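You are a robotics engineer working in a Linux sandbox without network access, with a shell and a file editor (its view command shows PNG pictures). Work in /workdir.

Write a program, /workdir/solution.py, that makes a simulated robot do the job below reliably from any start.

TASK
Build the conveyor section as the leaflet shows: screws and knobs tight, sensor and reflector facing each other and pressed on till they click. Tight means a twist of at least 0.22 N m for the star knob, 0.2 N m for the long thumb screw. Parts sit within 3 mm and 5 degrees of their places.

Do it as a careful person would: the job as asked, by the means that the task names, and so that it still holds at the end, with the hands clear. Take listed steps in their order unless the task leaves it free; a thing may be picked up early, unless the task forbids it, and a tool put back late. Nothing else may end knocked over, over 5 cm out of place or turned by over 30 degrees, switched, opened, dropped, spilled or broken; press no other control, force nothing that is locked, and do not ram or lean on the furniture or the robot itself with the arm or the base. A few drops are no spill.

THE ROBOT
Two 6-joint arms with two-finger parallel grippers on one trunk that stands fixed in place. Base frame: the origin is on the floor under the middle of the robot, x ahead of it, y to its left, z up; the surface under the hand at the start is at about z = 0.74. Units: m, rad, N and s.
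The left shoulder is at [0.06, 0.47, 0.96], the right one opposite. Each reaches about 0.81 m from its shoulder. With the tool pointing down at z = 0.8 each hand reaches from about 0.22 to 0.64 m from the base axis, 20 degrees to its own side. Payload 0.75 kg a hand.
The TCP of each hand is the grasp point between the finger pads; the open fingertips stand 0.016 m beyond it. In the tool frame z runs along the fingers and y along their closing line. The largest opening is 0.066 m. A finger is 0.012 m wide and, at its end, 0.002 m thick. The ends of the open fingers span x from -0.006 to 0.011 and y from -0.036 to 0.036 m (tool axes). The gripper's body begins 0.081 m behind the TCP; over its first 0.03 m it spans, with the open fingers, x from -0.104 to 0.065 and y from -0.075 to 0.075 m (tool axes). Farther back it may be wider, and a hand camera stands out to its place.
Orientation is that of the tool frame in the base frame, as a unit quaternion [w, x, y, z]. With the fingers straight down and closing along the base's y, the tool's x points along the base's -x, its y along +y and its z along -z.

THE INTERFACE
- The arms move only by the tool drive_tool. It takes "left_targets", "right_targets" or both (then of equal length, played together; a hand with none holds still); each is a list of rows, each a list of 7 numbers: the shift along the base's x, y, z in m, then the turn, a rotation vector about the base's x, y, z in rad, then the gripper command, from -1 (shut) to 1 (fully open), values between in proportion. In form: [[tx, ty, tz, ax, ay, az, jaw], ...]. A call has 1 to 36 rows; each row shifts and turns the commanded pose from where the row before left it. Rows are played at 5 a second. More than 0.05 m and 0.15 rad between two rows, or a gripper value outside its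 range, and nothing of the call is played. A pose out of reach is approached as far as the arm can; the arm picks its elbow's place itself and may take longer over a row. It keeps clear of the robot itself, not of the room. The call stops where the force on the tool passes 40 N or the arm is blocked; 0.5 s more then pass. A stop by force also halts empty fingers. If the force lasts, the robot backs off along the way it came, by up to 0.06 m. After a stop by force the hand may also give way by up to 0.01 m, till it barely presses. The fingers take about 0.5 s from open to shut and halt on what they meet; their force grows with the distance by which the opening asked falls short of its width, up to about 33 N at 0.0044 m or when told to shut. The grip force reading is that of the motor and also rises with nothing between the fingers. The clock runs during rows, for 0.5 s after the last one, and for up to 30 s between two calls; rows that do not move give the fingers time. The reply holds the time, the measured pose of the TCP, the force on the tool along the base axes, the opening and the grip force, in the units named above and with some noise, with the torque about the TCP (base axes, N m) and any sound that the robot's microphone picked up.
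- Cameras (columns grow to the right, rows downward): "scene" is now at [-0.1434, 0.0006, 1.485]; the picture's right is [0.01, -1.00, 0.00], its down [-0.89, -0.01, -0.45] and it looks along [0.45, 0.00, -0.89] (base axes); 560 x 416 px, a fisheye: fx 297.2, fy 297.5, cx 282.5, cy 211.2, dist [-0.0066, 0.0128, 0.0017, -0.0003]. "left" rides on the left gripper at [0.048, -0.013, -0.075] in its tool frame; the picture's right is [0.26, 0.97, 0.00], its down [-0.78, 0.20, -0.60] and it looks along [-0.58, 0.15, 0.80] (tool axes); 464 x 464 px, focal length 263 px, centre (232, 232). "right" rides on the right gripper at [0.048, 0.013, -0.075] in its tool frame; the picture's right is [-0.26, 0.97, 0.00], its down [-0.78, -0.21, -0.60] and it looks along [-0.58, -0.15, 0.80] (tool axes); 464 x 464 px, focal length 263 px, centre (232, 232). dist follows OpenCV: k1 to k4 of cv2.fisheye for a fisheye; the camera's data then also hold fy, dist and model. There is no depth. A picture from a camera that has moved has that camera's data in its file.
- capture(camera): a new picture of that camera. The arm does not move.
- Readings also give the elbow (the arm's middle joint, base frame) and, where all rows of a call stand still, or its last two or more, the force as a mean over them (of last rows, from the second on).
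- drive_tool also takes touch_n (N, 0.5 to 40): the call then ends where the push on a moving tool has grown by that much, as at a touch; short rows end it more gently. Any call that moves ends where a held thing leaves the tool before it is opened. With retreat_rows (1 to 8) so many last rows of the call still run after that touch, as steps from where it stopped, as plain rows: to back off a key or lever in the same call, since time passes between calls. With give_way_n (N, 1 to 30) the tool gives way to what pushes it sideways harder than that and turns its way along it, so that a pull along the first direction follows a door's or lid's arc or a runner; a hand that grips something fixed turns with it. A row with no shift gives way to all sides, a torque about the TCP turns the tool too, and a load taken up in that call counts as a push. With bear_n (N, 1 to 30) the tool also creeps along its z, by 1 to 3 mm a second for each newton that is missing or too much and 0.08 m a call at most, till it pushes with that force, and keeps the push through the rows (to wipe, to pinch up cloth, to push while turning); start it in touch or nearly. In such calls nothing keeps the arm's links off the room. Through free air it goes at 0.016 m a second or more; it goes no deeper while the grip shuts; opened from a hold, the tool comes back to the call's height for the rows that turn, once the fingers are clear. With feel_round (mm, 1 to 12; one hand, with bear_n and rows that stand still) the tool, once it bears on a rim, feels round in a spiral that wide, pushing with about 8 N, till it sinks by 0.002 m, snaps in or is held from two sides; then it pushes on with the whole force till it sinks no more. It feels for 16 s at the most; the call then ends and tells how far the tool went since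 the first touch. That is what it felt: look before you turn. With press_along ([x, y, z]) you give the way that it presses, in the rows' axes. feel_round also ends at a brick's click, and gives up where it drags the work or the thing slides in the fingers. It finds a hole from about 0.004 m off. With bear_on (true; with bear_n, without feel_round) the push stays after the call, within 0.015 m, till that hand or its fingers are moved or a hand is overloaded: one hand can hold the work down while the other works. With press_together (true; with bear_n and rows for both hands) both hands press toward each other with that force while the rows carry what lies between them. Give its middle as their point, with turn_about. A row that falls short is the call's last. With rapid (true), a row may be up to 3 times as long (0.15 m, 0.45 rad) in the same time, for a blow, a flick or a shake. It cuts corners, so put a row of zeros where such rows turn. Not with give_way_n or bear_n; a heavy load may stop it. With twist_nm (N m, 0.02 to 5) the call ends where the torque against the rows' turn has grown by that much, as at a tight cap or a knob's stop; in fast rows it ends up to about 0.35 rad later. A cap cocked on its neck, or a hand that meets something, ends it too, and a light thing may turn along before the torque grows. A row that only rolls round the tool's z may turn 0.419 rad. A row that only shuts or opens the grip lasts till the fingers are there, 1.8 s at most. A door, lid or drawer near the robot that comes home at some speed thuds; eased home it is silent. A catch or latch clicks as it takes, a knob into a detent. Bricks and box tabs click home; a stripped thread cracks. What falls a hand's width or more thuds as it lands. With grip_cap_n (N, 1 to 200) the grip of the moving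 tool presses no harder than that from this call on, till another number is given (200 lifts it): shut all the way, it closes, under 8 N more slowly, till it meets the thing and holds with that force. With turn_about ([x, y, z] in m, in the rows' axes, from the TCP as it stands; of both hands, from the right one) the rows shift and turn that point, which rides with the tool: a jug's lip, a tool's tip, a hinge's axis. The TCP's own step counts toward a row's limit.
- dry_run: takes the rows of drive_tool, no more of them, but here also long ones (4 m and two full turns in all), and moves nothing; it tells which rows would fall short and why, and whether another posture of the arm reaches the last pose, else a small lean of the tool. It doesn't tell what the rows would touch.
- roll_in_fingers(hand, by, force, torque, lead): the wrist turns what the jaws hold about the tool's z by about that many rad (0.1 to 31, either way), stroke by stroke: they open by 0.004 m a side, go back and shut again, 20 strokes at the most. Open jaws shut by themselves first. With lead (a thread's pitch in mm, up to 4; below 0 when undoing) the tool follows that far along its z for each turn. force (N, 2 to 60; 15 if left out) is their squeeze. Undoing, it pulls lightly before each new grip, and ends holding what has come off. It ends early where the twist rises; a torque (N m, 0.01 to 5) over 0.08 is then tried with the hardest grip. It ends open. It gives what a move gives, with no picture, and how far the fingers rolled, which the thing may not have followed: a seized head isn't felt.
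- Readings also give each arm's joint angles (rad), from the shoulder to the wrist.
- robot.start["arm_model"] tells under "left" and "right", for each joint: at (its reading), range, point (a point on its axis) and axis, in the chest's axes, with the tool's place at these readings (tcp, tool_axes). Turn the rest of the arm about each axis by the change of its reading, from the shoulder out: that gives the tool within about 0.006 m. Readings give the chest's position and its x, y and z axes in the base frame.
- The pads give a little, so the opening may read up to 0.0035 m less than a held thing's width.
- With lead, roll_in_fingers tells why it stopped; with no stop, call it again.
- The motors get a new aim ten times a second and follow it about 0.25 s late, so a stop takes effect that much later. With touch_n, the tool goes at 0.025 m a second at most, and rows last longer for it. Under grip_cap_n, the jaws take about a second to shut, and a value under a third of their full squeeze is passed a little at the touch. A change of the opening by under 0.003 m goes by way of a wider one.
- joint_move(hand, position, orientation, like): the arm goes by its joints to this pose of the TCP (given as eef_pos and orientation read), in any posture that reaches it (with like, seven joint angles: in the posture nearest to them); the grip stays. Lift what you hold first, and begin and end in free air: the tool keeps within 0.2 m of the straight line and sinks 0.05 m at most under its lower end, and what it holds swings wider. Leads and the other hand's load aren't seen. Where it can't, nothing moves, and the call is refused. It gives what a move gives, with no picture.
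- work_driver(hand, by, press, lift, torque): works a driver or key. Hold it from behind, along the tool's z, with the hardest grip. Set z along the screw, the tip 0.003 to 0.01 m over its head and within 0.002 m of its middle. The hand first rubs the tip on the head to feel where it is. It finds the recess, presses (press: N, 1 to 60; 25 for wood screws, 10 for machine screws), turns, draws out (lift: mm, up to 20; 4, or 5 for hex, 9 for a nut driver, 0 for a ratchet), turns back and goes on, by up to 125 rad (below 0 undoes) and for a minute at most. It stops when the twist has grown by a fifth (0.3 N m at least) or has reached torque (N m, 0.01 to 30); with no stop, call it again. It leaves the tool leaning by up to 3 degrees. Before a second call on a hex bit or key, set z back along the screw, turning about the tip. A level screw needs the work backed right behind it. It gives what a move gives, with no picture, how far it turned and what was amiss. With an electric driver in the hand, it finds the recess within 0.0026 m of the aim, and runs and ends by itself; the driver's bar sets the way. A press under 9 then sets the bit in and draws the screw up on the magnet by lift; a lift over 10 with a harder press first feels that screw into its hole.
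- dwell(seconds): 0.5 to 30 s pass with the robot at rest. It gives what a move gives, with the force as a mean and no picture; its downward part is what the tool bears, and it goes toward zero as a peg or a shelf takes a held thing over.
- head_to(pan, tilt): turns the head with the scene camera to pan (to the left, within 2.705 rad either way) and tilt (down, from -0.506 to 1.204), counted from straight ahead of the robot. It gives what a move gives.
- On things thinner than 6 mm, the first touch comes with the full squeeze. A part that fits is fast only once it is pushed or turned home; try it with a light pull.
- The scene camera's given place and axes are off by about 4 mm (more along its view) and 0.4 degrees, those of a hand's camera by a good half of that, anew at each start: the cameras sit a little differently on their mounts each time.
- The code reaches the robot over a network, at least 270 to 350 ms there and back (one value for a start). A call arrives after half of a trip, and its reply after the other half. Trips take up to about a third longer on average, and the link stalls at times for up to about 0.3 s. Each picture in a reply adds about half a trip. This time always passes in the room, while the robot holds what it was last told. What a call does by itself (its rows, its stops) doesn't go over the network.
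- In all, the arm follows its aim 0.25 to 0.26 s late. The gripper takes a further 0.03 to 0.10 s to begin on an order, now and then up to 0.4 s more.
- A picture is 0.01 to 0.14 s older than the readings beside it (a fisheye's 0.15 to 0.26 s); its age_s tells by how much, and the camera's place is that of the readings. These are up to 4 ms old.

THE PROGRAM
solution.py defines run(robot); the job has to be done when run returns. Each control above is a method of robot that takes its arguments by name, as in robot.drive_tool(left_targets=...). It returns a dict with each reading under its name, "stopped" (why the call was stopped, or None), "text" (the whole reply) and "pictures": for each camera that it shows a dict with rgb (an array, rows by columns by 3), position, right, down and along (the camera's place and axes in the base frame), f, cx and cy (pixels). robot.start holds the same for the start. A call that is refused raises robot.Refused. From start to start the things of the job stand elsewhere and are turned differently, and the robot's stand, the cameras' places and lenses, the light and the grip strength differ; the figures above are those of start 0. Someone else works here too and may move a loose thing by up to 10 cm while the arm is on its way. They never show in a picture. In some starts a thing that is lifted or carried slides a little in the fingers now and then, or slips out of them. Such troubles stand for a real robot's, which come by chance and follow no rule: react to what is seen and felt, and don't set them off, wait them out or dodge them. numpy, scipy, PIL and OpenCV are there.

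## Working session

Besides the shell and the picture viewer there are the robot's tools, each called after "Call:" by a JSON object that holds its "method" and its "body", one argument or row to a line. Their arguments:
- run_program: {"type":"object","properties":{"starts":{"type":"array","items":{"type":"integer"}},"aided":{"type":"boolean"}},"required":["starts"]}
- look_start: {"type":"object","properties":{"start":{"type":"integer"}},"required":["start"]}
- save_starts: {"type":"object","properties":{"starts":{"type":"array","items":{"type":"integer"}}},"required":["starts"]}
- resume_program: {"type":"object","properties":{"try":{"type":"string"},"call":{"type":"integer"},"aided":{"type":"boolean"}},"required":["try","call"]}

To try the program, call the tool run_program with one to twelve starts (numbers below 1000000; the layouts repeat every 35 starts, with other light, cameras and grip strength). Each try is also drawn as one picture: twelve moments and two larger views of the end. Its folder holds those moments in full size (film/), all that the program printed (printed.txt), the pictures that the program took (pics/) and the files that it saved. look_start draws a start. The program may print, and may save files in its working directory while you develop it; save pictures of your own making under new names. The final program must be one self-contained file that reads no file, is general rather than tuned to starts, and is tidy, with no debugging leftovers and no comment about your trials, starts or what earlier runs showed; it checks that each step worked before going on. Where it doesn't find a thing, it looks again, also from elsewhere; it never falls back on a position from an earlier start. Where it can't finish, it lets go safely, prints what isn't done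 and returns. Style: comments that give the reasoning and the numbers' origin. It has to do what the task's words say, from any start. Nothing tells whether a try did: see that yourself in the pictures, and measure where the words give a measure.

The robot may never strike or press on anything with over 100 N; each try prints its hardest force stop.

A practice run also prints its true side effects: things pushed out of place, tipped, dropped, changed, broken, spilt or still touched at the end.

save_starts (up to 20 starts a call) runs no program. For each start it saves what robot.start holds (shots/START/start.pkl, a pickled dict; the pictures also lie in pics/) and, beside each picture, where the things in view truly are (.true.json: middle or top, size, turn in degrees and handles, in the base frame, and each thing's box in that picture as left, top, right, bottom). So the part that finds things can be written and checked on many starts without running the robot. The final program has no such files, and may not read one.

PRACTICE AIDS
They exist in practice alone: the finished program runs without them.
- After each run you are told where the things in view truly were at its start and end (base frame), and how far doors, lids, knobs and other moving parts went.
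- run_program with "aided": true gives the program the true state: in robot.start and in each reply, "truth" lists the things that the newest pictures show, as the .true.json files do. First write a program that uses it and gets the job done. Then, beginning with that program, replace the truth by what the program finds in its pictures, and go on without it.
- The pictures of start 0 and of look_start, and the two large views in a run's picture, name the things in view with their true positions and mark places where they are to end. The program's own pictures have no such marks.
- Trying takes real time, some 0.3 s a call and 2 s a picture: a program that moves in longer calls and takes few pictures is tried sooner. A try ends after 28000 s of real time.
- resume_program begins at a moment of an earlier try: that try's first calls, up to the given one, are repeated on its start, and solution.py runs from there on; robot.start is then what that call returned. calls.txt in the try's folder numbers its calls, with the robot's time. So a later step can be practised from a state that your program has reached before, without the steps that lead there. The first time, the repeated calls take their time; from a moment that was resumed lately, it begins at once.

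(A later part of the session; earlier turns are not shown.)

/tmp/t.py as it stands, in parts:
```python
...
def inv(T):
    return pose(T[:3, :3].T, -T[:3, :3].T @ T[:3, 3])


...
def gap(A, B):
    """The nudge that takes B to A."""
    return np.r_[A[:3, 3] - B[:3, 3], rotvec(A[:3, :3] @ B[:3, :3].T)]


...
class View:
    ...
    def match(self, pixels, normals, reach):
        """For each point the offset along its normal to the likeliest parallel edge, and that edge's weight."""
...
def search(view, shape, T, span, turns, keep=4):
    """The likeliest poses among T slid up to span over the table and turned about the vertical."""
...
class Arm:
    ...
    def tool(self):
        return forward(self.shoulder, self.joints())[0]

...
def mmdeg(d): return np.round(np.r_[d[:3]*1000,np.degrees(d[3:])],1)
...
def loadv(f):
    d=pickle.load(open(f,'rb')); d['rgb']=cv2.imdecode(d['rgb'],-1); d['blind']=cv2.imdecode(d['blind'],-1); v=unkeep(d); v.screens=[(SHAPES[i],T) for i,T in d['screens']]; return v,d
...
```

View /workdir/dev/m.png

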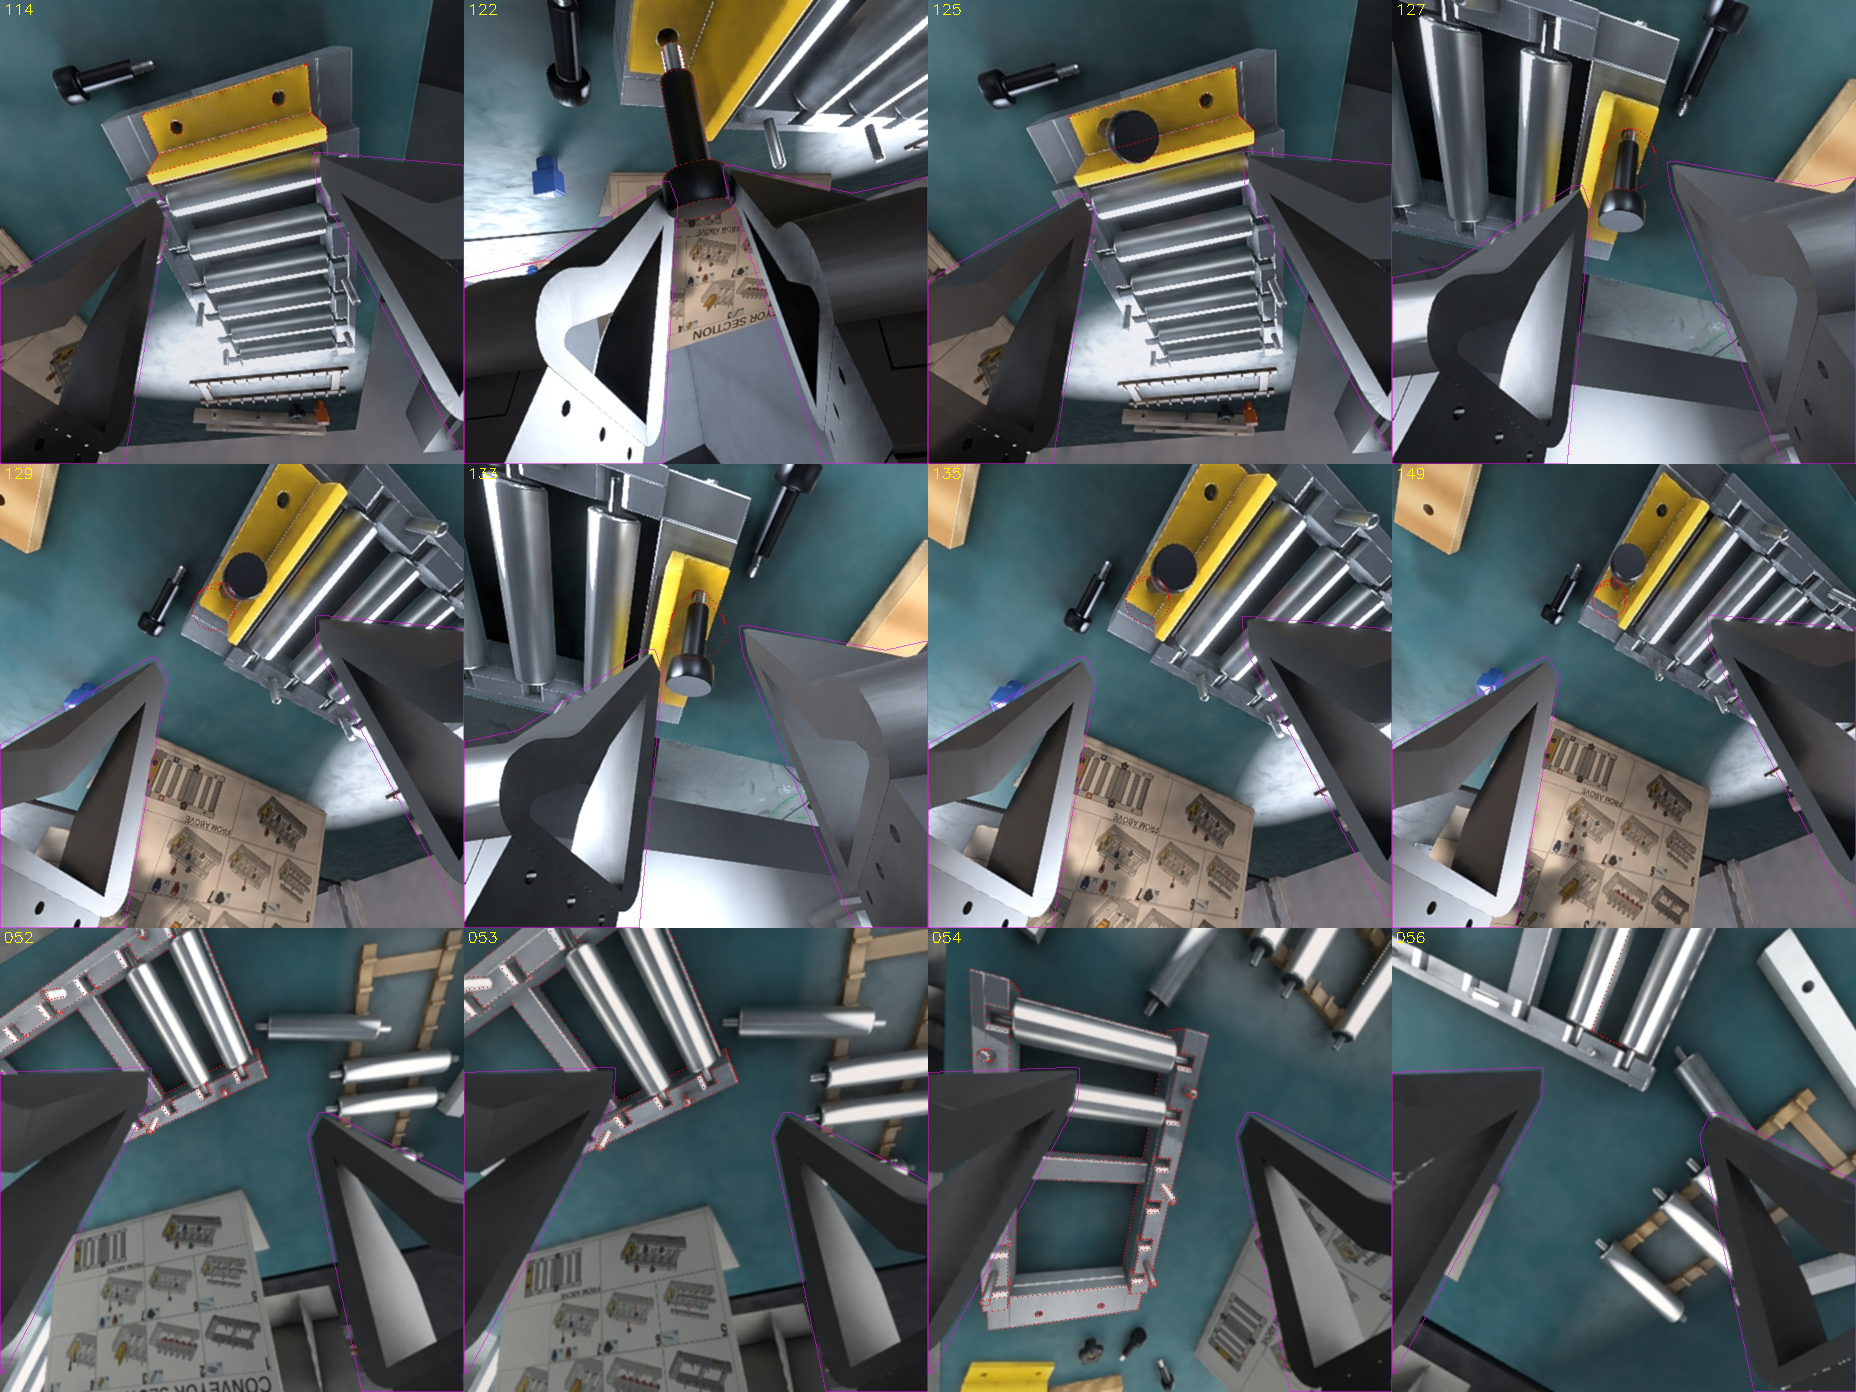

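```bash
cd /workdir && cat src/p4_overview.py
```

```text
# ---------------------------------------------------------------- finding things in a wide view

CELL = 0.003
GRID = np.stack(np.meshgrid(np.arange(0.18, 0.95, CELL), np.arange(-0.81, 0.81, CELL), indexing="ij"), -1)


def blur(a, sigma):
    return cv2.GaussianBlur(a.astype(np.float32), (0, 0), sigma)


def grown(mask, cells):
    return cv2.dilate(mask.astype(np.uint8), cv2.getStructuringElement(cv2.MORPH_ELLIPSE, (2 * cells + 1,) * 2)) > 0


def ramp(value, low, high):
    return np.clip((value - low) / (high - low), 0, 1)


def level(points, height):
    """Points of the plan, at a height over the table."""
    return np.concatenate([points, np.full((*points.shape[:-1], 1), TABLE + height)], -1)


@lru_cache(maxsize=None)
def footprint(kind, yaw):
    """The cells under a lying part, in a window round its middle."""
    half = round(kind.shape.size / 2 / CELL) + 8
    if yaw:
        turn = cv2.getRotationMatrix2D((half, half), yaw / DEG, 1)
        return cv2.warpAffine(footprint(kind, 0).astype(np.float32), turn, (2 * half + 1,) * 2) > 0.5
    window = np.stack(np.meshgrid(*[np.arange(-half, half + 1) * CELL] * 2, indexing="ij"), -1)
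    back = inv(kind.lying(0, 0, 0))
    return kind.shape.hides(carry(back, level(window, 0).reshape(-1, 3)), carry(back, 99 * EZ), 0).reshape(2 * half + 1, -1)


def cells_under(solids):
    cells = np.zeros(GRID.shape[:2], bool)
    for shape, T in solids:
        for corners in shape.solids:
            outline = np.round((carry(T, corners)[:, :2] - GRID[0, 0]) / CELL).astype(np.int32)
            cv2.fillConvexPoly(cells.view(np.uint8), cv2.convexHull(outline[:, ::-1].copy()), 1)
    return cells


def overlap(image, mask):
    """The mean of an image under a mask, for every place of the mask."""
    return cv2.filter2D(image.astype(np.float32), -1, mask / mask.sum(), borderType=cv2.BORDER_CONSTANT)


class Overview:
    """What stands out from the bench in a picture. The bench's colour changes smoothly with light and
    sheen, so it is followed outward from its bluest-green patches for as long as no edge is met."""

    def __init__(self, view, bench=None):
        """bench: the cells of the bench's top, if they are known already."""
        self.view = view
        r, g, b = np.moveaxis(np.log(view.rgb.astype(np.float32) + 10), -1, 0)
        colour = blur(np.stack([(r + g + b) / 3, r - g, g - b], -1), 0.6)
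        soft = blur(colour, 0.9)
        slope = np.hypot(cv2.Sobel(soft, -1, 1, 0), cv2.Sobel(soft, -1, 0, 1)).max(2) / 8
        central = self.covered((np.abs(GRID - (0.55, 0)) < (0.22, 0.6)).all(2) if bench is None else bench) & (slope < 0.03)
        if central.sum() < 200:
            central = slope <= np.median(slope)
        teal = central & (colour[..., 1] < np.percentile(colour[central][:, 1], 20) + 0.15)
        teal &= np.abs(colour[..., 2] - np.median(colour[teal][:, 2])) < 0.12
        bare = teal = ~grown(~teal, 1)
        for _ in range(12):
            small = cv2.resize(np.dstack([colour * bare[..., None], bare]), None, fx=0.5, fy=0.5,
                               interpolation=cv2.INTER_AREA)
            small = blur(small, 1.8) + 0.02 * blur(small, 6) + 1e-4 * small.mean((0, 1))
            bright, red, yellow = np.moveaxis(colour - cv2.resize(small[..., :3] / small[..., 3:], r.shape[::-1]), -1, 0)
            # Grey parts differ from the bench by 0.25 to 0.4 in log red over green; shadows darken it by up to 0.5.
            odd = np.max([red / 0.22, bright / 0.4, -bright / 0.75, np.abs(yellow) / 0.25], 0).clip(0, 1)
            smooth = (odd < 0.4) & (slope < 0.04) & (view.blind == 0)
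            patches = cv2.connectedComponents(smooth.astype(np.uint8), connectivity=4)[1]
            bare = np.isin(patches, patches[teal]) & smooth
        self.bare = self.plan(bare | (odd < 0.4) & grown(bare, 2) & (bright > -0.2), 0) > 0.5
        self.odd, self.dark = odd, ramp(bright, 0.6, -0.1)
        plain = odd * ramp(np.abs(yellow), 0.4, 0.25)
        warm = ramp(yellow, 0.1, 0.25)  # strong light washes the colours out, so these are lenient
        self.signs = {BASE: odd, LEAFLET: odd, ROLLER: plain, RAIL: plain * ramp(bright, -0.2, 0.4),
                      STOP: odd * (0.4 + 0.3 * warm + 0.3 * ramp(yellow, 0.4, 0.7)), BLOCK: odd * (0.55 + 0.45 * warm),
                      SENSOR: ramp(yellow, -0.08, -0.3), REFLECTOR: warm * ramp(red, 0.35, 0.7),
                      KNOB: plain * ramp(bright, 0.7, 0.2), SCREW: np.maximum(plain, ramp(bright, -0.3, -0.7))}
        if bench is None:
            hull = cv2.convexHull(np.argwhere(self.bare | (np.abs(GRID - (0.55, 0)) < 0.01).all(2))[:, ::-1].astype(np.int32))
            bench = ~grown(cv2.fillConvexPoly(np.zeros(self.bare.shape, np.uint8), hull, 1) == 0, 2)
        self.bench, self.on_bench = bench, self.covered(bench)
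        self.open = view.blind == 0  # pixels that are not yet accounted for

    def covered(self, cells):
        """The pixels that show these cells of the table."""
        pixels = self.view.pixels(level(GRID[cells], 0))
        mask = np.zeros(self.view.blind.shape, bool)
        mask[tuple(np.round(pixels[self.view.sees(pixels)]).astype(int).T[::-1])] = True
        return ~grown(~grown(mask, 4), 4)

    def plan(self, image, height):
        """An image of the picture's size, laid out on GRID at a height over the table."""
        pixels = self.view.pixels(level(GRID, height)).astype(np.float32)
        return cv2.remap(image.astype(np.float32), pixels, None, cv2.INTER_LINEAR)

    def silhouette(self, shape, T):
        mask = np.zeros(self.view.blind.shape, np.uint8)
        for corners in shape.solids:
            pixels = self.view.pixels(carry(T, corners)).clip(-2000, 2500)
            cv2.fillConvexPoly(mask, cv2.convexHull(np.round(pixels).astype(np.int32)), 1)
        return mask > 0

    def account_for(self, solids, margin=2):
        for shape, T in solids:
            self.open = self.open & ~grown(self.silhouette(shape, T), margin)

    def guesses(self, kind, keep, allowed):
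        """The likeliest poses of a lying part: its colour fills its footprint, and the bench shows round it."""
        height = carry(kind.lying(0, 0, 0), kind.shape.middle)[2] - TABLE + 0.006 * (kind is ROLLER)
        inside, around = (self.plan(a * self.open * self.on_bench, height) for a in (self.signs[kind], self.odd))
        best, yaws = np.zeros(inside.shape), np.zeros(inside.shape)
        for yaw in np.arange(0, math.pi, max(0.015 / kind.shape.size, 4 * DEG)) if kind.shape.size > 0.07 else [0]:
            body = footprint(kind, yaw)
            score = overlap(inside, body) * (1 - 0.7 * overlap(around, grown(body, 4 if kind is ROLLER else 6) & ~grown(body, 1)))
            yaws[score > best] = yaw
            best = np.maximum(best, score)
        best *= allowed
        while keep and best.max() > 0.12:
            k = np.unravel_index(np.argmax(best), best.shape)
            yield raised(kind.lying(*GRID[k], yaws[k]), 0.006 * (kind is ROLLER))
            best[np.linalg.norm((GRID - GRID[k]) @ rot(EZ * yaws[k])[:2, :2] / (0.02 + kind.shape.size / 6, 0.025), axis=2) < 1] = 0
            keep -= 1

    def blocked(self):
        """The cells beyond the bench or under something that is not accounted for. Shadows stand out less than that."""
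        return grown(~grown(self.plan(self.odd * self.open, 0.004) < 0.85, 1), 1) | ~self.bench

    def find_large(self, kind, x, turns):
        """The frame or the leaflet, by its edges alone, anywhere near the middle of the bench."""
        starts = search(self.view, kind.shape, kind.lying(x, 0.03, 0), 0.24, np.array(turns) * DEG, 8)
        fits = [fit(self.view, kind.shape, T, kind.freedom(0.02), reaches=(4, 2.5, 1.5, 1.5)) for T in starts]
        best = max(fits, key=lambda f: f.score * self.tint(kind, f.T), default=Fit(None))
        if kind is BASE and best.count:  # end for end it looks much the same, so that is always tried too
            turned = search(self.view, FRAME, best.T, 0.008, [math.pi], 3)
            fits = [best] + [fit(self.view, FRAME, T, kind.freedom(0.02), reaches=(4, 2.5, 1.5, 1.5)) for T in turned]
            best = max(fits, key=lambda f: f.score)
        return best

    def find(self, kind, keep, allowed):
        """Edge fits of a lying part round the likeliest places."""
        step = min(0.008 / kind.shape.size, 12 * DEG)
        if kind.shape.size < 0.1:
            span, turns = 0.3 * kind.shape.size, np.arange(0, 2 * math.pi / kind.turns, step)
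        else:
            span, turns = 0.015, [k * step + half for k in range(-3, 4) for half in (0, math.pi)[:3 - kind.turns]]
        for guess in self.guesses(kind, keep, allowed):
            yield max((fit(self.view, kind.shape, T, kind.freedom(span), reaches=(4, 2.5, 1.5, 1.5))
                       for rest in kind.rests(guess) for T in search(self.view, kind.shape, rest, span, turns, 4)),
                      key=lambda f: f.score, default=Fit(guess))

    def tint(self, kind, T):
        """How much of a part's silhouette has its colour and is not yet accounted for.
        A part may overhang the bench, but the floor there tells less."""
        mask = self.silhouette(kind.shape, T) & (self.view.blind == 0)
        return float((self.signs[kind] * self.open * (0.5 + 0.5 * self.on_bench))[mask].mean()) if mask.any() else 0.0

    def marks(self, kind):
        """Where the picture has a part's colour, whatever it lies on. Known things of that colour count little."""
        marks = self.signs[kind] * (self.dark if kind in (KNOB, SCREW) else 1)
        return marks * np.where(self.open, 1, 0.6 if kind in (KNOB, SCREW, STOP) else 1)

    def marked(self, kind, T):
        mask = self.silhouette(kind.shape, T) & (self.view.blind == 0)
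        return self.signs[kind][mask].mean() if mask.any() else 0.5

    def merit(self, kind, found):
        """How well a fit stands for a part that is seen whole: its edges match, it has the colour, and the bench
        shows beyond both its ends. (An outline also fits on a piece of something longer, but then that goes on.)"""
        mask = self.silhouette(kind.shape, found.T)
        if not found.count or self.view.sees(self.view.pixels(carry(found.T, kind.shape.skin))).mean() < 0.97:
            return 0.0
        unseen = self.view.blind > 0
        ring = grown(mask, 6) & ~grown(mask, 2) & (self.open & self.on_bench | unseen)
        body = np.argwhere(mask)
        lengthwise = np.linalg.eigh(np.cov(body.T))[1][:, 1]
        along, odd = np.argwhere(ring) @ lengthwise, np.maximum(self.odd, unseen)[ring]
        ends = along < (body @ lengthwise).min() + 1, along > (body @ lengthwise).max() - 1
        return found.score * self.tint(kind, found.T) * (1 - max(odd[end].sum() / (end.sum() + 3) for end in ends))


def cube(reach_mm, step_mm):
    return np.array(list(product(np.arange(-reach_mm, reach_mm + 0.1, step_mm) * MM, repeat=3)))


def find_anyhow(sights, kind, spot):
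    """Finds a part that may lie any way up, and on or against other things, in several pictures of one spot.
    Long parts are sought by their edges, and all but the longest also where their colour shows in all the pictures."""
    views, shape, groups = [sight.view for sight in sights], kind.shape, []
    solids = views[0].screens
    for view in views:
        view.mute_known()

    def in_room(points):
        return np.all([other.distance(carry(inv(T), points)) > 0 for other, T in solids], 0) & (points[:, 2] > TABLE)

    if shape.size > 0.07:
        for view, height in zip(views, (0.025, 0.003, 0.05)):
            lying = raised(kind.lying(*spot[:2], 0), height)
            for T in search(view, shape, lying, 0.12, np.arange(0, 2 * math.pi / kind.turns, 0.008 / shape.size), 4):
                middle, axis = carry(T, shape.middle), T[:3, np.argmax(np.ptp(shape.bounds, axis=0))]
                ray = unit(middle - view.T[:3, 3])
                slides = np.array([(a * ray + b * axis) * MM for a in range(-45, 46, 3) for b in range(-16, 17, 4)])
                tilts = [swivelled(T, middle, unit(np.cross(EZ, axis)) * tilt * DEG) for tilt in range(-36, 37, 3)]
                groups.append(best_slides(views, shape, tilts, slides, 2))
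    if kind not in (ROLLER, RAIL):
        cells = cube(140, 4)
        cells = cells[(cells[:, 2] > 0.006) & (cells[:, 2] < 0.11)] + (*spot[:2], TABLE)
        odds = np.ones(len(cells))
        for sight in sights:
            pixels = sight.view.pixels(cells)
            seen = sight.view.sees(pixels)
            i = np.round(pixels).astype(int) * seen[:, None]
            odds *= np.where(seen, blur(sight.marks(kind), 5)[i[:, 1], i[:, 0]], 0.3)
        odds *= in_room(cells)
        ups = [unit(up) for up in product((-1, 0, 1), repeat=3) if any(up)]
        turns = [rot(EZ * yaw * DEG) @ Rotation.align_vectors([EZ], [up])[0].as_matrix() for up in ups
                 for yaw in range(0, 360, 10 if kind is STOP else 20)]
        for _ in range(3):
            centre = cells[np.argmax(odds)]
            odds[np.linalg.norm(cells - centre, axis=1) < 0.6 * shape.size] = 0
            poses = [pose(R, centre - R @ shape.middle) for R in turns]
            groups.append(best_slides(views, shape, poses, cube(12, 4) * (1 + 0.6 * (shape.size > 0.07)), 8))
    fits = []
    for poses in groups:
        for step in np.array([0.012, 0.008, 0.005]) / shape.size:
            turned = [swivelled(T, carry(T, shape.middle), m * axis * step) for T in poses for axis in np.eye(3) for m in (-1, 1)]
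            poses = best_slides(views, shape, poses + turned, cube(4, 2), min(len(poses), 4))
        fits += [fit(views, shape, T, spread(5, 10), reaches=(4, 3, 2, 1.5, 1.5)) for T in poses]
    for found in fits:
        inside = carry(found.T, shape.middle + 0.7 * (shape.skin - shape.middle))
        found.score *= ramp(in_room(inside).mean(), 0.7, 0.95) * ramp(found.count / shape.count, 0.4, 1.4)
        found.score *= 0.5 + 0.5 * np.mean([sight.marked(kind, found.T) for sight in sights])
    return max(fits, key=lambda f: f.score, default=Fit(None))
```

```bash
cd /workdir && for d in runs/038_*; do echo "== ${d: -4}: $(awk '/checkpoint.*fitting the end stop/{f=1} /checkpoint.*tightening/{f=0} f' $d/log.txt | awk '/checkpoint/{printf " | %s %s:",substr($4,1,3),$6} /stop off/{printf " off%s",$3} /peck/{printf "."} /straddle/{sub(/.*lean /,""); sub(/ False| True/,""); gsub(/ +/," "); if ($0!="[0. 0. 0.]") printf " L%s",$0} /tug/{printf " tug%s",$2} /TROUBLE/{printf " T!"}' | cut -c1-420)"; done
```

```text
== 1044:  | fit end:. off1.8 | fit far: off2.4. | sta far: off3.1 L[-2.46 3.26 -0. ] tug0.2 | fit near: off1.8. | sta near: off0.5 tug0.1
== 1045:  | fit end:.. off1.7 | fit far: off1.5. | sta far: off1.4 tug0.1 | fit near: off1.3. | sta near: off2.1 tug0.1
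== 1046:  | fit end:. off2.5 | fit far: off2.7. | sta far: off4.8 L[10.15 -3.54 -0. ] T! | sta far: off4.8 L[ 6.96 -7.29 -0. ] T! | sta far: off4.9 L[ 7.06 -6.32 -0. ] T! | sta far: off4.9 L[ 8.08 -3.14 -0. ] T! | sta far: off4.9 L[ 6.92 -6.39 -0. ] T! | sta far: off4.9 L[ 6.65 -6.33 -0. ] T!
== 1047:  | fit end:. off1.0 | fit far: off1.0. | sta far: off1.0 tug0.1 | fit near: off1.0............. T! tug5.7 | fit near: off1.0............. T! tug5.8 | fit near: off1.1... | sta near: off1.4 tug0.1
== 1048:  | fit end:... off2.9 | fit far: off2.7. | sta far: off1.9 tug0.2 | fit near: off1.9. | sta near: off2.8 L[-2.39 2.57 -0. ] tug0.4
== 1049:  | fit end:............ off3.2 | fit far: off3.2... | sta far: off2.9 tug0.2 | fit near: off0.3.......... | sta near: off0.9 tug0.1
== 1050:  | fit end:.... off2.8 | fit far: off2.8... | sta far: off3.8 L[ 4.19 1.67 -0. ] tug0.4 | fit near: off1.7... | sta near: off1.5 tug1.0
== 1051: 
== 1052:  | fit end:. off2.0 | fit far: off2.3. | sta far: off1.5 tug0.1 | fit near: off2.3. | sta near: off0.7 tug-0.1
== 1053:  | fit end:.... off1.0 | fit far: off1.1... | sta far: off0.8 tug0.2 | fit near: off1.0 T! | fit near: off1.0. | sta near: off1.0 tug0.1
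== 1057:  | fit end: T! | fit end:....... off0.9 | fit far: off1.3. | sta far: off1.0 tug0.4 | fit near: off1.5. | sta near: off1.4 tug0.7
== 1058:  | fit end:.... off1.4 | fit far: off1.4 T! | fit far: off1.4. | sta far: off1.5 tug0.1 | fit near: off0.4. | sta near: off0.9 tug0.0
```

```bash
cd /workdir && cat > /tmp/x.py <<'E'
import glob,re
for run in sorted(glob.glob('/workdir/runs/03[2378]_*')):
    L=open(run+'/log.txt').read().split('\n')
    for i,l in enumerate(L):
        m=re.match(r'\s*[\d.]+ p(\d+) seated end stop (\w+) score ([\d.]+)',l)
        if m and any('peck' in x for x in L[i-3:i]):
            v,d=loadv(run+'/v/%03d.pkl'%int(m[1])); ref=d['ref']; R=ref[:3,:3]
            e=mmdeg(gap(inv(ref)@d['found'],np.eye(4)))
            pk=[x for x in L[i-3:i] if 'peck' in x][-1]; p=np.array(re.findall(r'\[([^\]]*)\]',pk)[1].split(),float)
            j=max(k for k in range(i) if L[k].startswith('plan end stop')); pl=L[j].split()
            hs=[k for k in range(j,i) if 'held end stop' in L[k]]; hv,hd=loadv(run+'/v/%03d.pkl'%int(re.search(r' p(\d+) ',L[hs[-1]])[1]))
            fr=[re.search(r'n (\d+)',x)[1] for x in L[j:i] if ' frame ' in x]
            print(run[-4:],pl[3][0],m[2][0],'lean',pl[5].rjust(3),'err',e[[0,1,5]],'peck',(R.T@p[:3]).round(1),'toolx',(R.T@hv.tool[:3,0]).round(1),'held',mmdeg(gap(inv(hv.tool)@hd['found'],inv(hv.tool)@hd['ref']))[:3],fr)
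E
cat src/p*.py dev/dbg.py /tmp/x.py > /tmp/t.py; python3 /tmp/t.py; awk '/checkpoint.*fitting the near thumb/{f=1} /checkpoint.*tightening/{f=0} f' runs/038_start1047/log.txt | grep -E "peck|align|plan|held|TROUBLE|slid" | cut -c1-130 | head -64
```

```text
1016 r r lean   0 err [ 1.2 -1.4 -0.1] peck [-0.2  0.1 -0.1] toolx [ 0. -1. -0.] held [ 0.5  0.1 -0.5] ['22', '20', '568']
1017 r l lean  30 err [ 1.4  2.2 -0.1] peck [-0.1  0.7 -0.1] toolx [0.  0.9 0.5] held [0.4 0.2 0.1] ['111', '139', '157']
1018 r l lean -18 err [ 5.2 -0.9  0. ] peck [-0.2 -0.3  0. ] toolx [ 0.  -1.  -0.3] held [ 0.3  0.4 -0.3] ['22', '20', '159']
1018 l l lean   0 err [-1.  -1.1  0.2] peck [ 0.2  0.6 -0.2] toolx [ 0. -1. -0.] held [-0.8 -0.2 -0.1] ['49', '49', '162']
1020 r r lean   0 err [-1.3 -0.6 -0.1] peck [-0.5  0.2 -1.4] toolx [-0. -1.  0.] held [ 1.1 -0.2 -0.3] ['18', '17', '516']
1021 r l lean -18 err [-3.4 -1.5  0. ] peck [-0.6 -0.1 -0.5] toolx [-0.  -1.  -0.3] held [-0.9  0.1 -0.3] ['18', '18', '160']
1022 l l lean -24 err [ 0.6  0.7 -0.1] peck [ 0.8  0.4 -1.1] toolx [ 0.   0.9 -0.4] held [ 0.9  0.  -0.1] ['51', '27', '428']
1024 r r lean   0 err [ 0.2  1.2 -0. ] peck [ 0.  -0.2  0.2] toolx [ 0.  1. -0.] held [-0.2  0.3 -0.3] ['46', '272', '43', '44', '548']
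1026 r r lean   6 err [-1.   6.8 -0.4] peck [ 0.1  0.1 -1.4] toolx [0.  1.  0.1] held [-0.1 -0.4 -0.2] ['63', '327', '47', '49', '538']
1026 l l lean   0 err [ 0.3 -1.8 -0. ] peck [ 0.4  0.3 -0.4] toolx [ 0. -1. -0.] held [-0.3 -0.3 -0.5] ['37', '35', '158']
1028 r r lean -12 err [-0.6  1.9  0.4] peck [-0.5  0.2  0.8] toolx [-0.  -1.  -0.2] held [ 1.1  0.2 -0.5] ['21', '19', '532']
1029 l l lean -30 err [ 0.7 -0.2 -0.1] peck [-0.4 -0.  -0.7] toolx [ 0.  -0.9 -0.5] held [ 0.6 -0.1  0.1] ['0', '0', '159']
1030 r r lean  -6 err [ 2.8 -1.5  0.1] peck [0.5 0.1 0.3] toolx [ 0.  -1.  -0.1] held [-1.3  0.3 -0.1] ['24', '23', '539']
1031 r r lean   0 err [ 0.5 -0.1 -0.1] peck [ 0.1  0.5 -1.2] toolx [-0. -1.  0.] held [-1.2 -0.   0. ] ['24', '24', '563']
1032 r r lean  -6 err [ 1.  -2.5  0. ] peck [ 0.5  0.1 -0.3] toolx [-0.   1.  -0.1] held [-0.7  0.1 -0.4] ['37', '29', '553']
1033 r l lean  30 err [ 1.2 -0.5  0.9] peck [-0.1 -0.9 -0.9] toolx [0.  0.9 0.5] held [0.  0.1 0. ] ['107', '112', '161']
1034 r r lean   0 err [ 1.3 -0.8  0.1] peck [-0.1 -0.6 -1.1] toolx [-0. -1. -0.] held [-0.8 -0.5 -0.2] ['27', '25', '507']
1036 r r lean   6 err [ 2.1 -0.9  0. ] peck [ 0.  -0.3 -0.1] toolx [-0.   1.   0.1] held [ 0.2 -0.   0. ] ['34', '38', '566']
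1037 r r lean  -6 err [1.3 1.2 0.1] peck [0.6 0.4 0.3] toolx [ 0.  -1.  -0.1] held [ 1.1  0.2 -0.3] ['14', '15', '524']
1038 r l lean -30 err [-0.8 -0.9 -0.2] peck [ 0.2 -0.4 -1.3] toolx [-0.  -0.9 -0.5] held [ 0.1 -0.   0. ] ['22', '21', '159']
1040 r r lean   0 err [ 0.2 -1.7  0.1] peck [-0.2 -0.4 -0.5] toolx [ 0.  1. -0.] held [-0.9  0.2 -0.3] ['42', '32', '538']
1041 r r lean  -6 err [-0.4  0.4  0.1] peck [-0.4 -0.  -0.5] toolx [-0.  -1.  -0.1] held [0.5 0.2 0. ] ['25', '24', '540']
1042 r l lean -12 err [-0.7 -1.   0.2] peck [-0.5  0.4 -0.7] toolx [ 0.  -1.  -0.2] held [-1.2  0.2 -0.2] ['21', '19', '161']
1043 r l lean  36 err [ 0.5 -1.6 -0.2] peck [-0.5 -0.2 -0. ] toolx [-0.   0.8  0.6] held [-0.2  0.3 -0.4] ['144', '151', '161']
1039 l l lean -18 err [-0.1 -0.1 -0.4] peck [ 0.1  0.3 -0.1] toolx [-0.  -1.  -0.3] held [ 0.1 -0.1  0.2] ['18', '0', '162']
1044 r r lean   0 err [ 0.8 -1.5  0.2] peck [ 0.1 -0.2 -0.5] toolx [ 0. -1. -0.] held [ 0.7  0.2 -0. ] ['20', '26', '529']
1045 r r lean  -6 err [ 1.3 -0.3  0.6] peck [ 0.2  0.1 -0.3] toolx [ 0.  -1.  -0.1] held [ 0.9 -0.2 -0.5] ['22', '22', '563']
1046 r r lean   6 err [ 1.1 -2.3  0. ] peck [ 0.2 -0.  -0.3] toolx [-0.  -1.   0.1] held [-0.   0.3  0.4] ['24', '22', '543']
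1047 l l lean -36 err [-0.3  0.9  0. ] peck [ 0.2  0.5 -0.2] toolx [-0.  -0.8 -0.6] held [-1.6 -0.   0.1] ['36', '37', '161']
1048 r r lean   0 err [ 2.9 -0.2 -0.1] peck [ 0.2 -0.1 -0.7] toolx [ 0. -1.  0.] held [ 0.3  0.3 -0. ] ['18', '19', '539']
1049 r r lean   6 err [ 1.1  2.9 -0.1] peck [0.  0.9 0.6] toolx [-0.   1.   0.1] held [ 1.3  0.5 -0.3] ['39', '40', '35', '537']
1050 r r lean   0 err [ 1.9  1.7 -0.4] peck [-0.1  0.8  0. ] toolx [ 0. -1.  0.] held [-0.3  0.5  0.5] ['21', '17', '524']
1052 r l lean  36 err [-1.1  1.7 -0. ] peck [-0.4 -0.1  0.4] toolx [0.  0.8 0.6] held [ 0.3  0.1 -0.1] ['151', '153', '159']
1053 r l lean  18 err [-0.3  0.9 -0.2] peck [ 0.2 -0.2 -0.5] toolx [-0.   1.   0.3] held [-0.5 -0.   0.1] ['79', '72', '155']
1057 l l lean -24 err [-0.2  0.3  1.1] peck [-0.3 -0.7 -1.7] toolx [-0.   0.9 -0.4] held [0.1 0.1 0.1] ['34', '21', '505']
1058 r r lean -12 err [ 0.8 -0.7 -0.7] peck [-0.5 -0.3  1.4] toolx [-0.  -1.  -0.2] held [-0.3  0.2  0.5] ['22', '22', '532']
plan thumb screw right 5.80 -76 37
   slid? 0.63 0.66 94 [-0.8  1.1  0.6 -0.  -0.5  1.3]
 757.0 p113 held thumb screw right score 0.63 n 95 [-0.3  1.2 -0.2  0.  -0.1 -1.1]
   slid? 0.44 0.53 93 [-0.7  0.8  2.4 -0.1 -3.8  1.1]
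 763.7 p114 held thumb screw right score 0.44 n 92 [-0.9 -0.2 -0.  -0.2  0.7 -0.2]
   slid? 0.57 0.65 92 [-0.4  0.7  2.3 -0.  -4.1  0.7]
 770.5 p116 held thumb screw right score 0.57 n 93 [-0.5  0.8 -0.2  0.3  0.3 -0.8]
   slid? 0.44 0.52 91 [-0.2  0.7  2.  -0.  -3.2  0.8]
 777.5 p118 held thumb screw right score 0.44 n 92 [-0.7 -0.3 -0.3 -0.2  0.6 -0.1]
  align [ -0.5   1.7 -14.6   0.5   0.8  -0.1] lean 76
   slid? 0.42 0.52 92 [-0.3  0.6  2.3 -0.  -3.9  0.8]
 780.7 p120 held thumb screw right score 0.42 n 92 [-0.7 -0.2 -0.4 -0.1  0.5 -0.1]
  align [ -1.    0.4 -12.6   0.1   0.3   0.2] lean 76
   peck 0 [0. 0.] [0.8 1.6 8.4 0.5 0.  0.2]
   slid? 0.44 0.52 93 [-0.2  0.7  2.1 -0.1 -3.6  1. ]
 787.1 p122 held thumb screw right score 0.52 n 93 [-1.3  1.8 -0.3  3.   2.1 -0.1]
   peck 1 [ 0.   -1.25] [ 3.  -0.7  8.4  0.7  0.1 -0.5]
   slid? 0.56 0.58 93 [ 0.1  0.2 -0.3 -0.   0.5  0.7]
 792.5 p123 held thumb screw right score 0.56 n 92 [-0.1 -0.1 -0.  -0.2  0.4 -0.1]
   peck 2 [0.   1.25] [1.  2.5 8.2 0.9 0.  0. ]
   slid? 0.55 0.55 93 [ 0.2  0.3 -0.5 -0.   0.8  0.4]
 798.8 p124 held thumb screw right score 0.55 n 93 [-0.1 -0.1 -0.  -0.1  0.2 -0.1]
   peck 3 [-1.25  0.  ] [ 0.4  1.3  8.1  0.6 -0.  -0.2]
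   slid? 0.53 0.55 92 [ 0.2  0.2 -0.4 -0.   0.7  0.6]
 804.1 p125 held thumb screw right score 0.55 n 92 [-0.  -0.5 -0.  -0.8  0.3 -0.2]
   peck 4 [1.25 0.  ] [ 2.9  2.1  8.4  0.9 -0.1 -0.4]
   slid? 0.58 0.58 94 [ 0.1  0.  -0.2 -0.   0.3  0.2]
 810.5 p126 held thumb screw right score 0.58 n 93 [ 0.  -0.  -0.  -0.1  0.1 -0. ]
   peck 5 [-1.25 -1.25] [ 0.9  0.8  8.4  1.   0.1 -0.2]
   slid? 0.58 0.58 94 [ 0.  -0.1 -0.1 -0.   0.1  0.1]
 816.9 p127 held thumb screw right score 0.58 n 94 [ 0.1 -0.   0.  -0.   0.  -0. ]
   slid? 0.58 0.58 94 [ 0.  -0.1 -0.1 -0.   0.1  0. ]
 823.2 p128 held thumb screw right score 0.58 n 94 [ 0.2  0.  -0.  -0.  -0.   0. ]
   slid? 0.59 0.62 93 [ 0.  -0.6  1.2  0.  -1.8 -1. ]
 829.4 p130 held thumb screw right score 0.59 n 92 [ 0.2 -0.4 -0.1 -0.1 -0.2  0.6]
   slid? 0.61 0.61 94 [ 0.4 -0.2 -0.2 -0.   0.   0. ]
 836.3 p132 held thumb screw right score 0.61 n 93 [ 0.3 -0.1 -0.3 -0.  -0.   0. ]
  align [ -1.    0.2 -14.3   0.3  -0.4   0.1] lean 73
   slid? 0.61 0.62 94 [ 0.5 -0.2 -0.3 -0.   0.2 -0. ]
 839.4 p134 held thumb screw right score 0.61 n 93 [ 0.3 -0.1 -0.3 -0.  -0.1  0. ]
  align [ -0.4   0.4 -12.6  -0.1   0.1   0.2] lean 73
   peck 0 [0. 0.] [ 1.9  1.8  8.4  0.6  0.1 -0.4]
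   slid? 0.61 0.61 94 [ 0.5 -0.3 -0.3 -0.   0.3 -0.1]
 845.9 p136 held thumb screw right score 0.61 n 93 [ 0.4 -0.1 -0.3 -0.  -0.1  0. ]
   peck 1 [-0.75 -1.25] [ 0.5  1.   8.3  0.8 -0.1 -0. ]
   slid? 0.61 0.61 93 [ 0.5 -0.3 -0.3  0.   0.3 -0.1]
 851.3 p137 held thumb screw right score 0.61 n 93 [ 0.4 -0.1 -0.3 -0.  -0.2  0. ]
   peck 2 [0.75 1.25] [ 2.2  2.5  8.3  0.9 -0.2 -0.2]
   slid? 0.58 0.58 93 [ 0.5 -0.2 -0.4 -0.   0.3 -0. ]
 857.6 p138 held thumb screw right score 0.58 n 93 [ 0.4 -0.2 -0.4 -0.1 -0.1  0. ]
   peck 3 [ 1.25 -0.75] [ 3.1  0.2  8.4  0.9  0.1 -0.3]
   slid? 0.61 0.61 93 [ 0.5 -0.4 -0.3  0.   0.2 -0.2]
 864.2 p139 held thumb screw right score 0.61 n 93 [ 0.5 -0.1 -0.3  0.  -0.2  0.1]
   peck 4 [-1.25  0.75] [ 0.5  1.9  8.1  0.7 -0.1 -0.1]
   slid? 0.62 0.63 93 [ 0.5 -0.4 -0.3  0.   0.1 -0.2]
 870.6 p140 held thumb screw right score 0.62 n 93 [ 0.5 -0.1 -0.3  0.  -0.3  0.1]
   peck 5 [-2.  -0.5] [-1.6  1.7  8.3  1.  -0.  -0.1]
   slid? 0.61 0.61 93 [ 0.5 -0.3 -0.5  0.   0.5 -0.1]
 877.0 p141 held thumb screw right score 0.61 n 93 [ 0.4 -0.1 -0.3 -0.  -0.2  0.1]
   peck 6 [2.  0.5] [ 4.3  2.1  8.4  0.5  0.1 -0.4]
   slid? 0.58 0.59 93 [ 0.5 -0.3 -0.6  0.   0.7 -0.1]
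 883.4 p142 held thumb screw right score 0.58 n 93 [ 0.4 -0.2 -0.3 -0.1 -0.2  0. ]
TROUBLE fitting the near thumb screw the thumb screw would not go into its place 
   slid? 0.52 0.65 93 [ 0.5 -0.7 -1.8  0.   3.  -1.1]
```

```bash
cd /workdir && wc -l src/*.py && ls runs | tail -20 && cat mk.sh
```

```text
   141 src/p1_math.py
   342 src/p2_vision.py
   223 src/p3_parts.py
   241 src/p4_overview.py
   359 src/p5_robot.py
   329 src/p6_bench.py
   327 src/p7_hands.py
   557 src/p8_job.py
  2519 total
033_start1040
033_start1041
033_start1042
033_start1043
034_start1033
035_start1033
036_start1039
037_start1039
038_start1044
038_start1045
038_start1046
038_start1047
038_start1048
038_start1049
038_start1050
038_start1051
038_start1052
038_start1053
038_start1057
038_start1058
#!/bin/bash
# mk.sh out extra...
out=$1; shift
cat /workdir/src/p*.py /workdir/dev/dbg.py "$@" > $out
```

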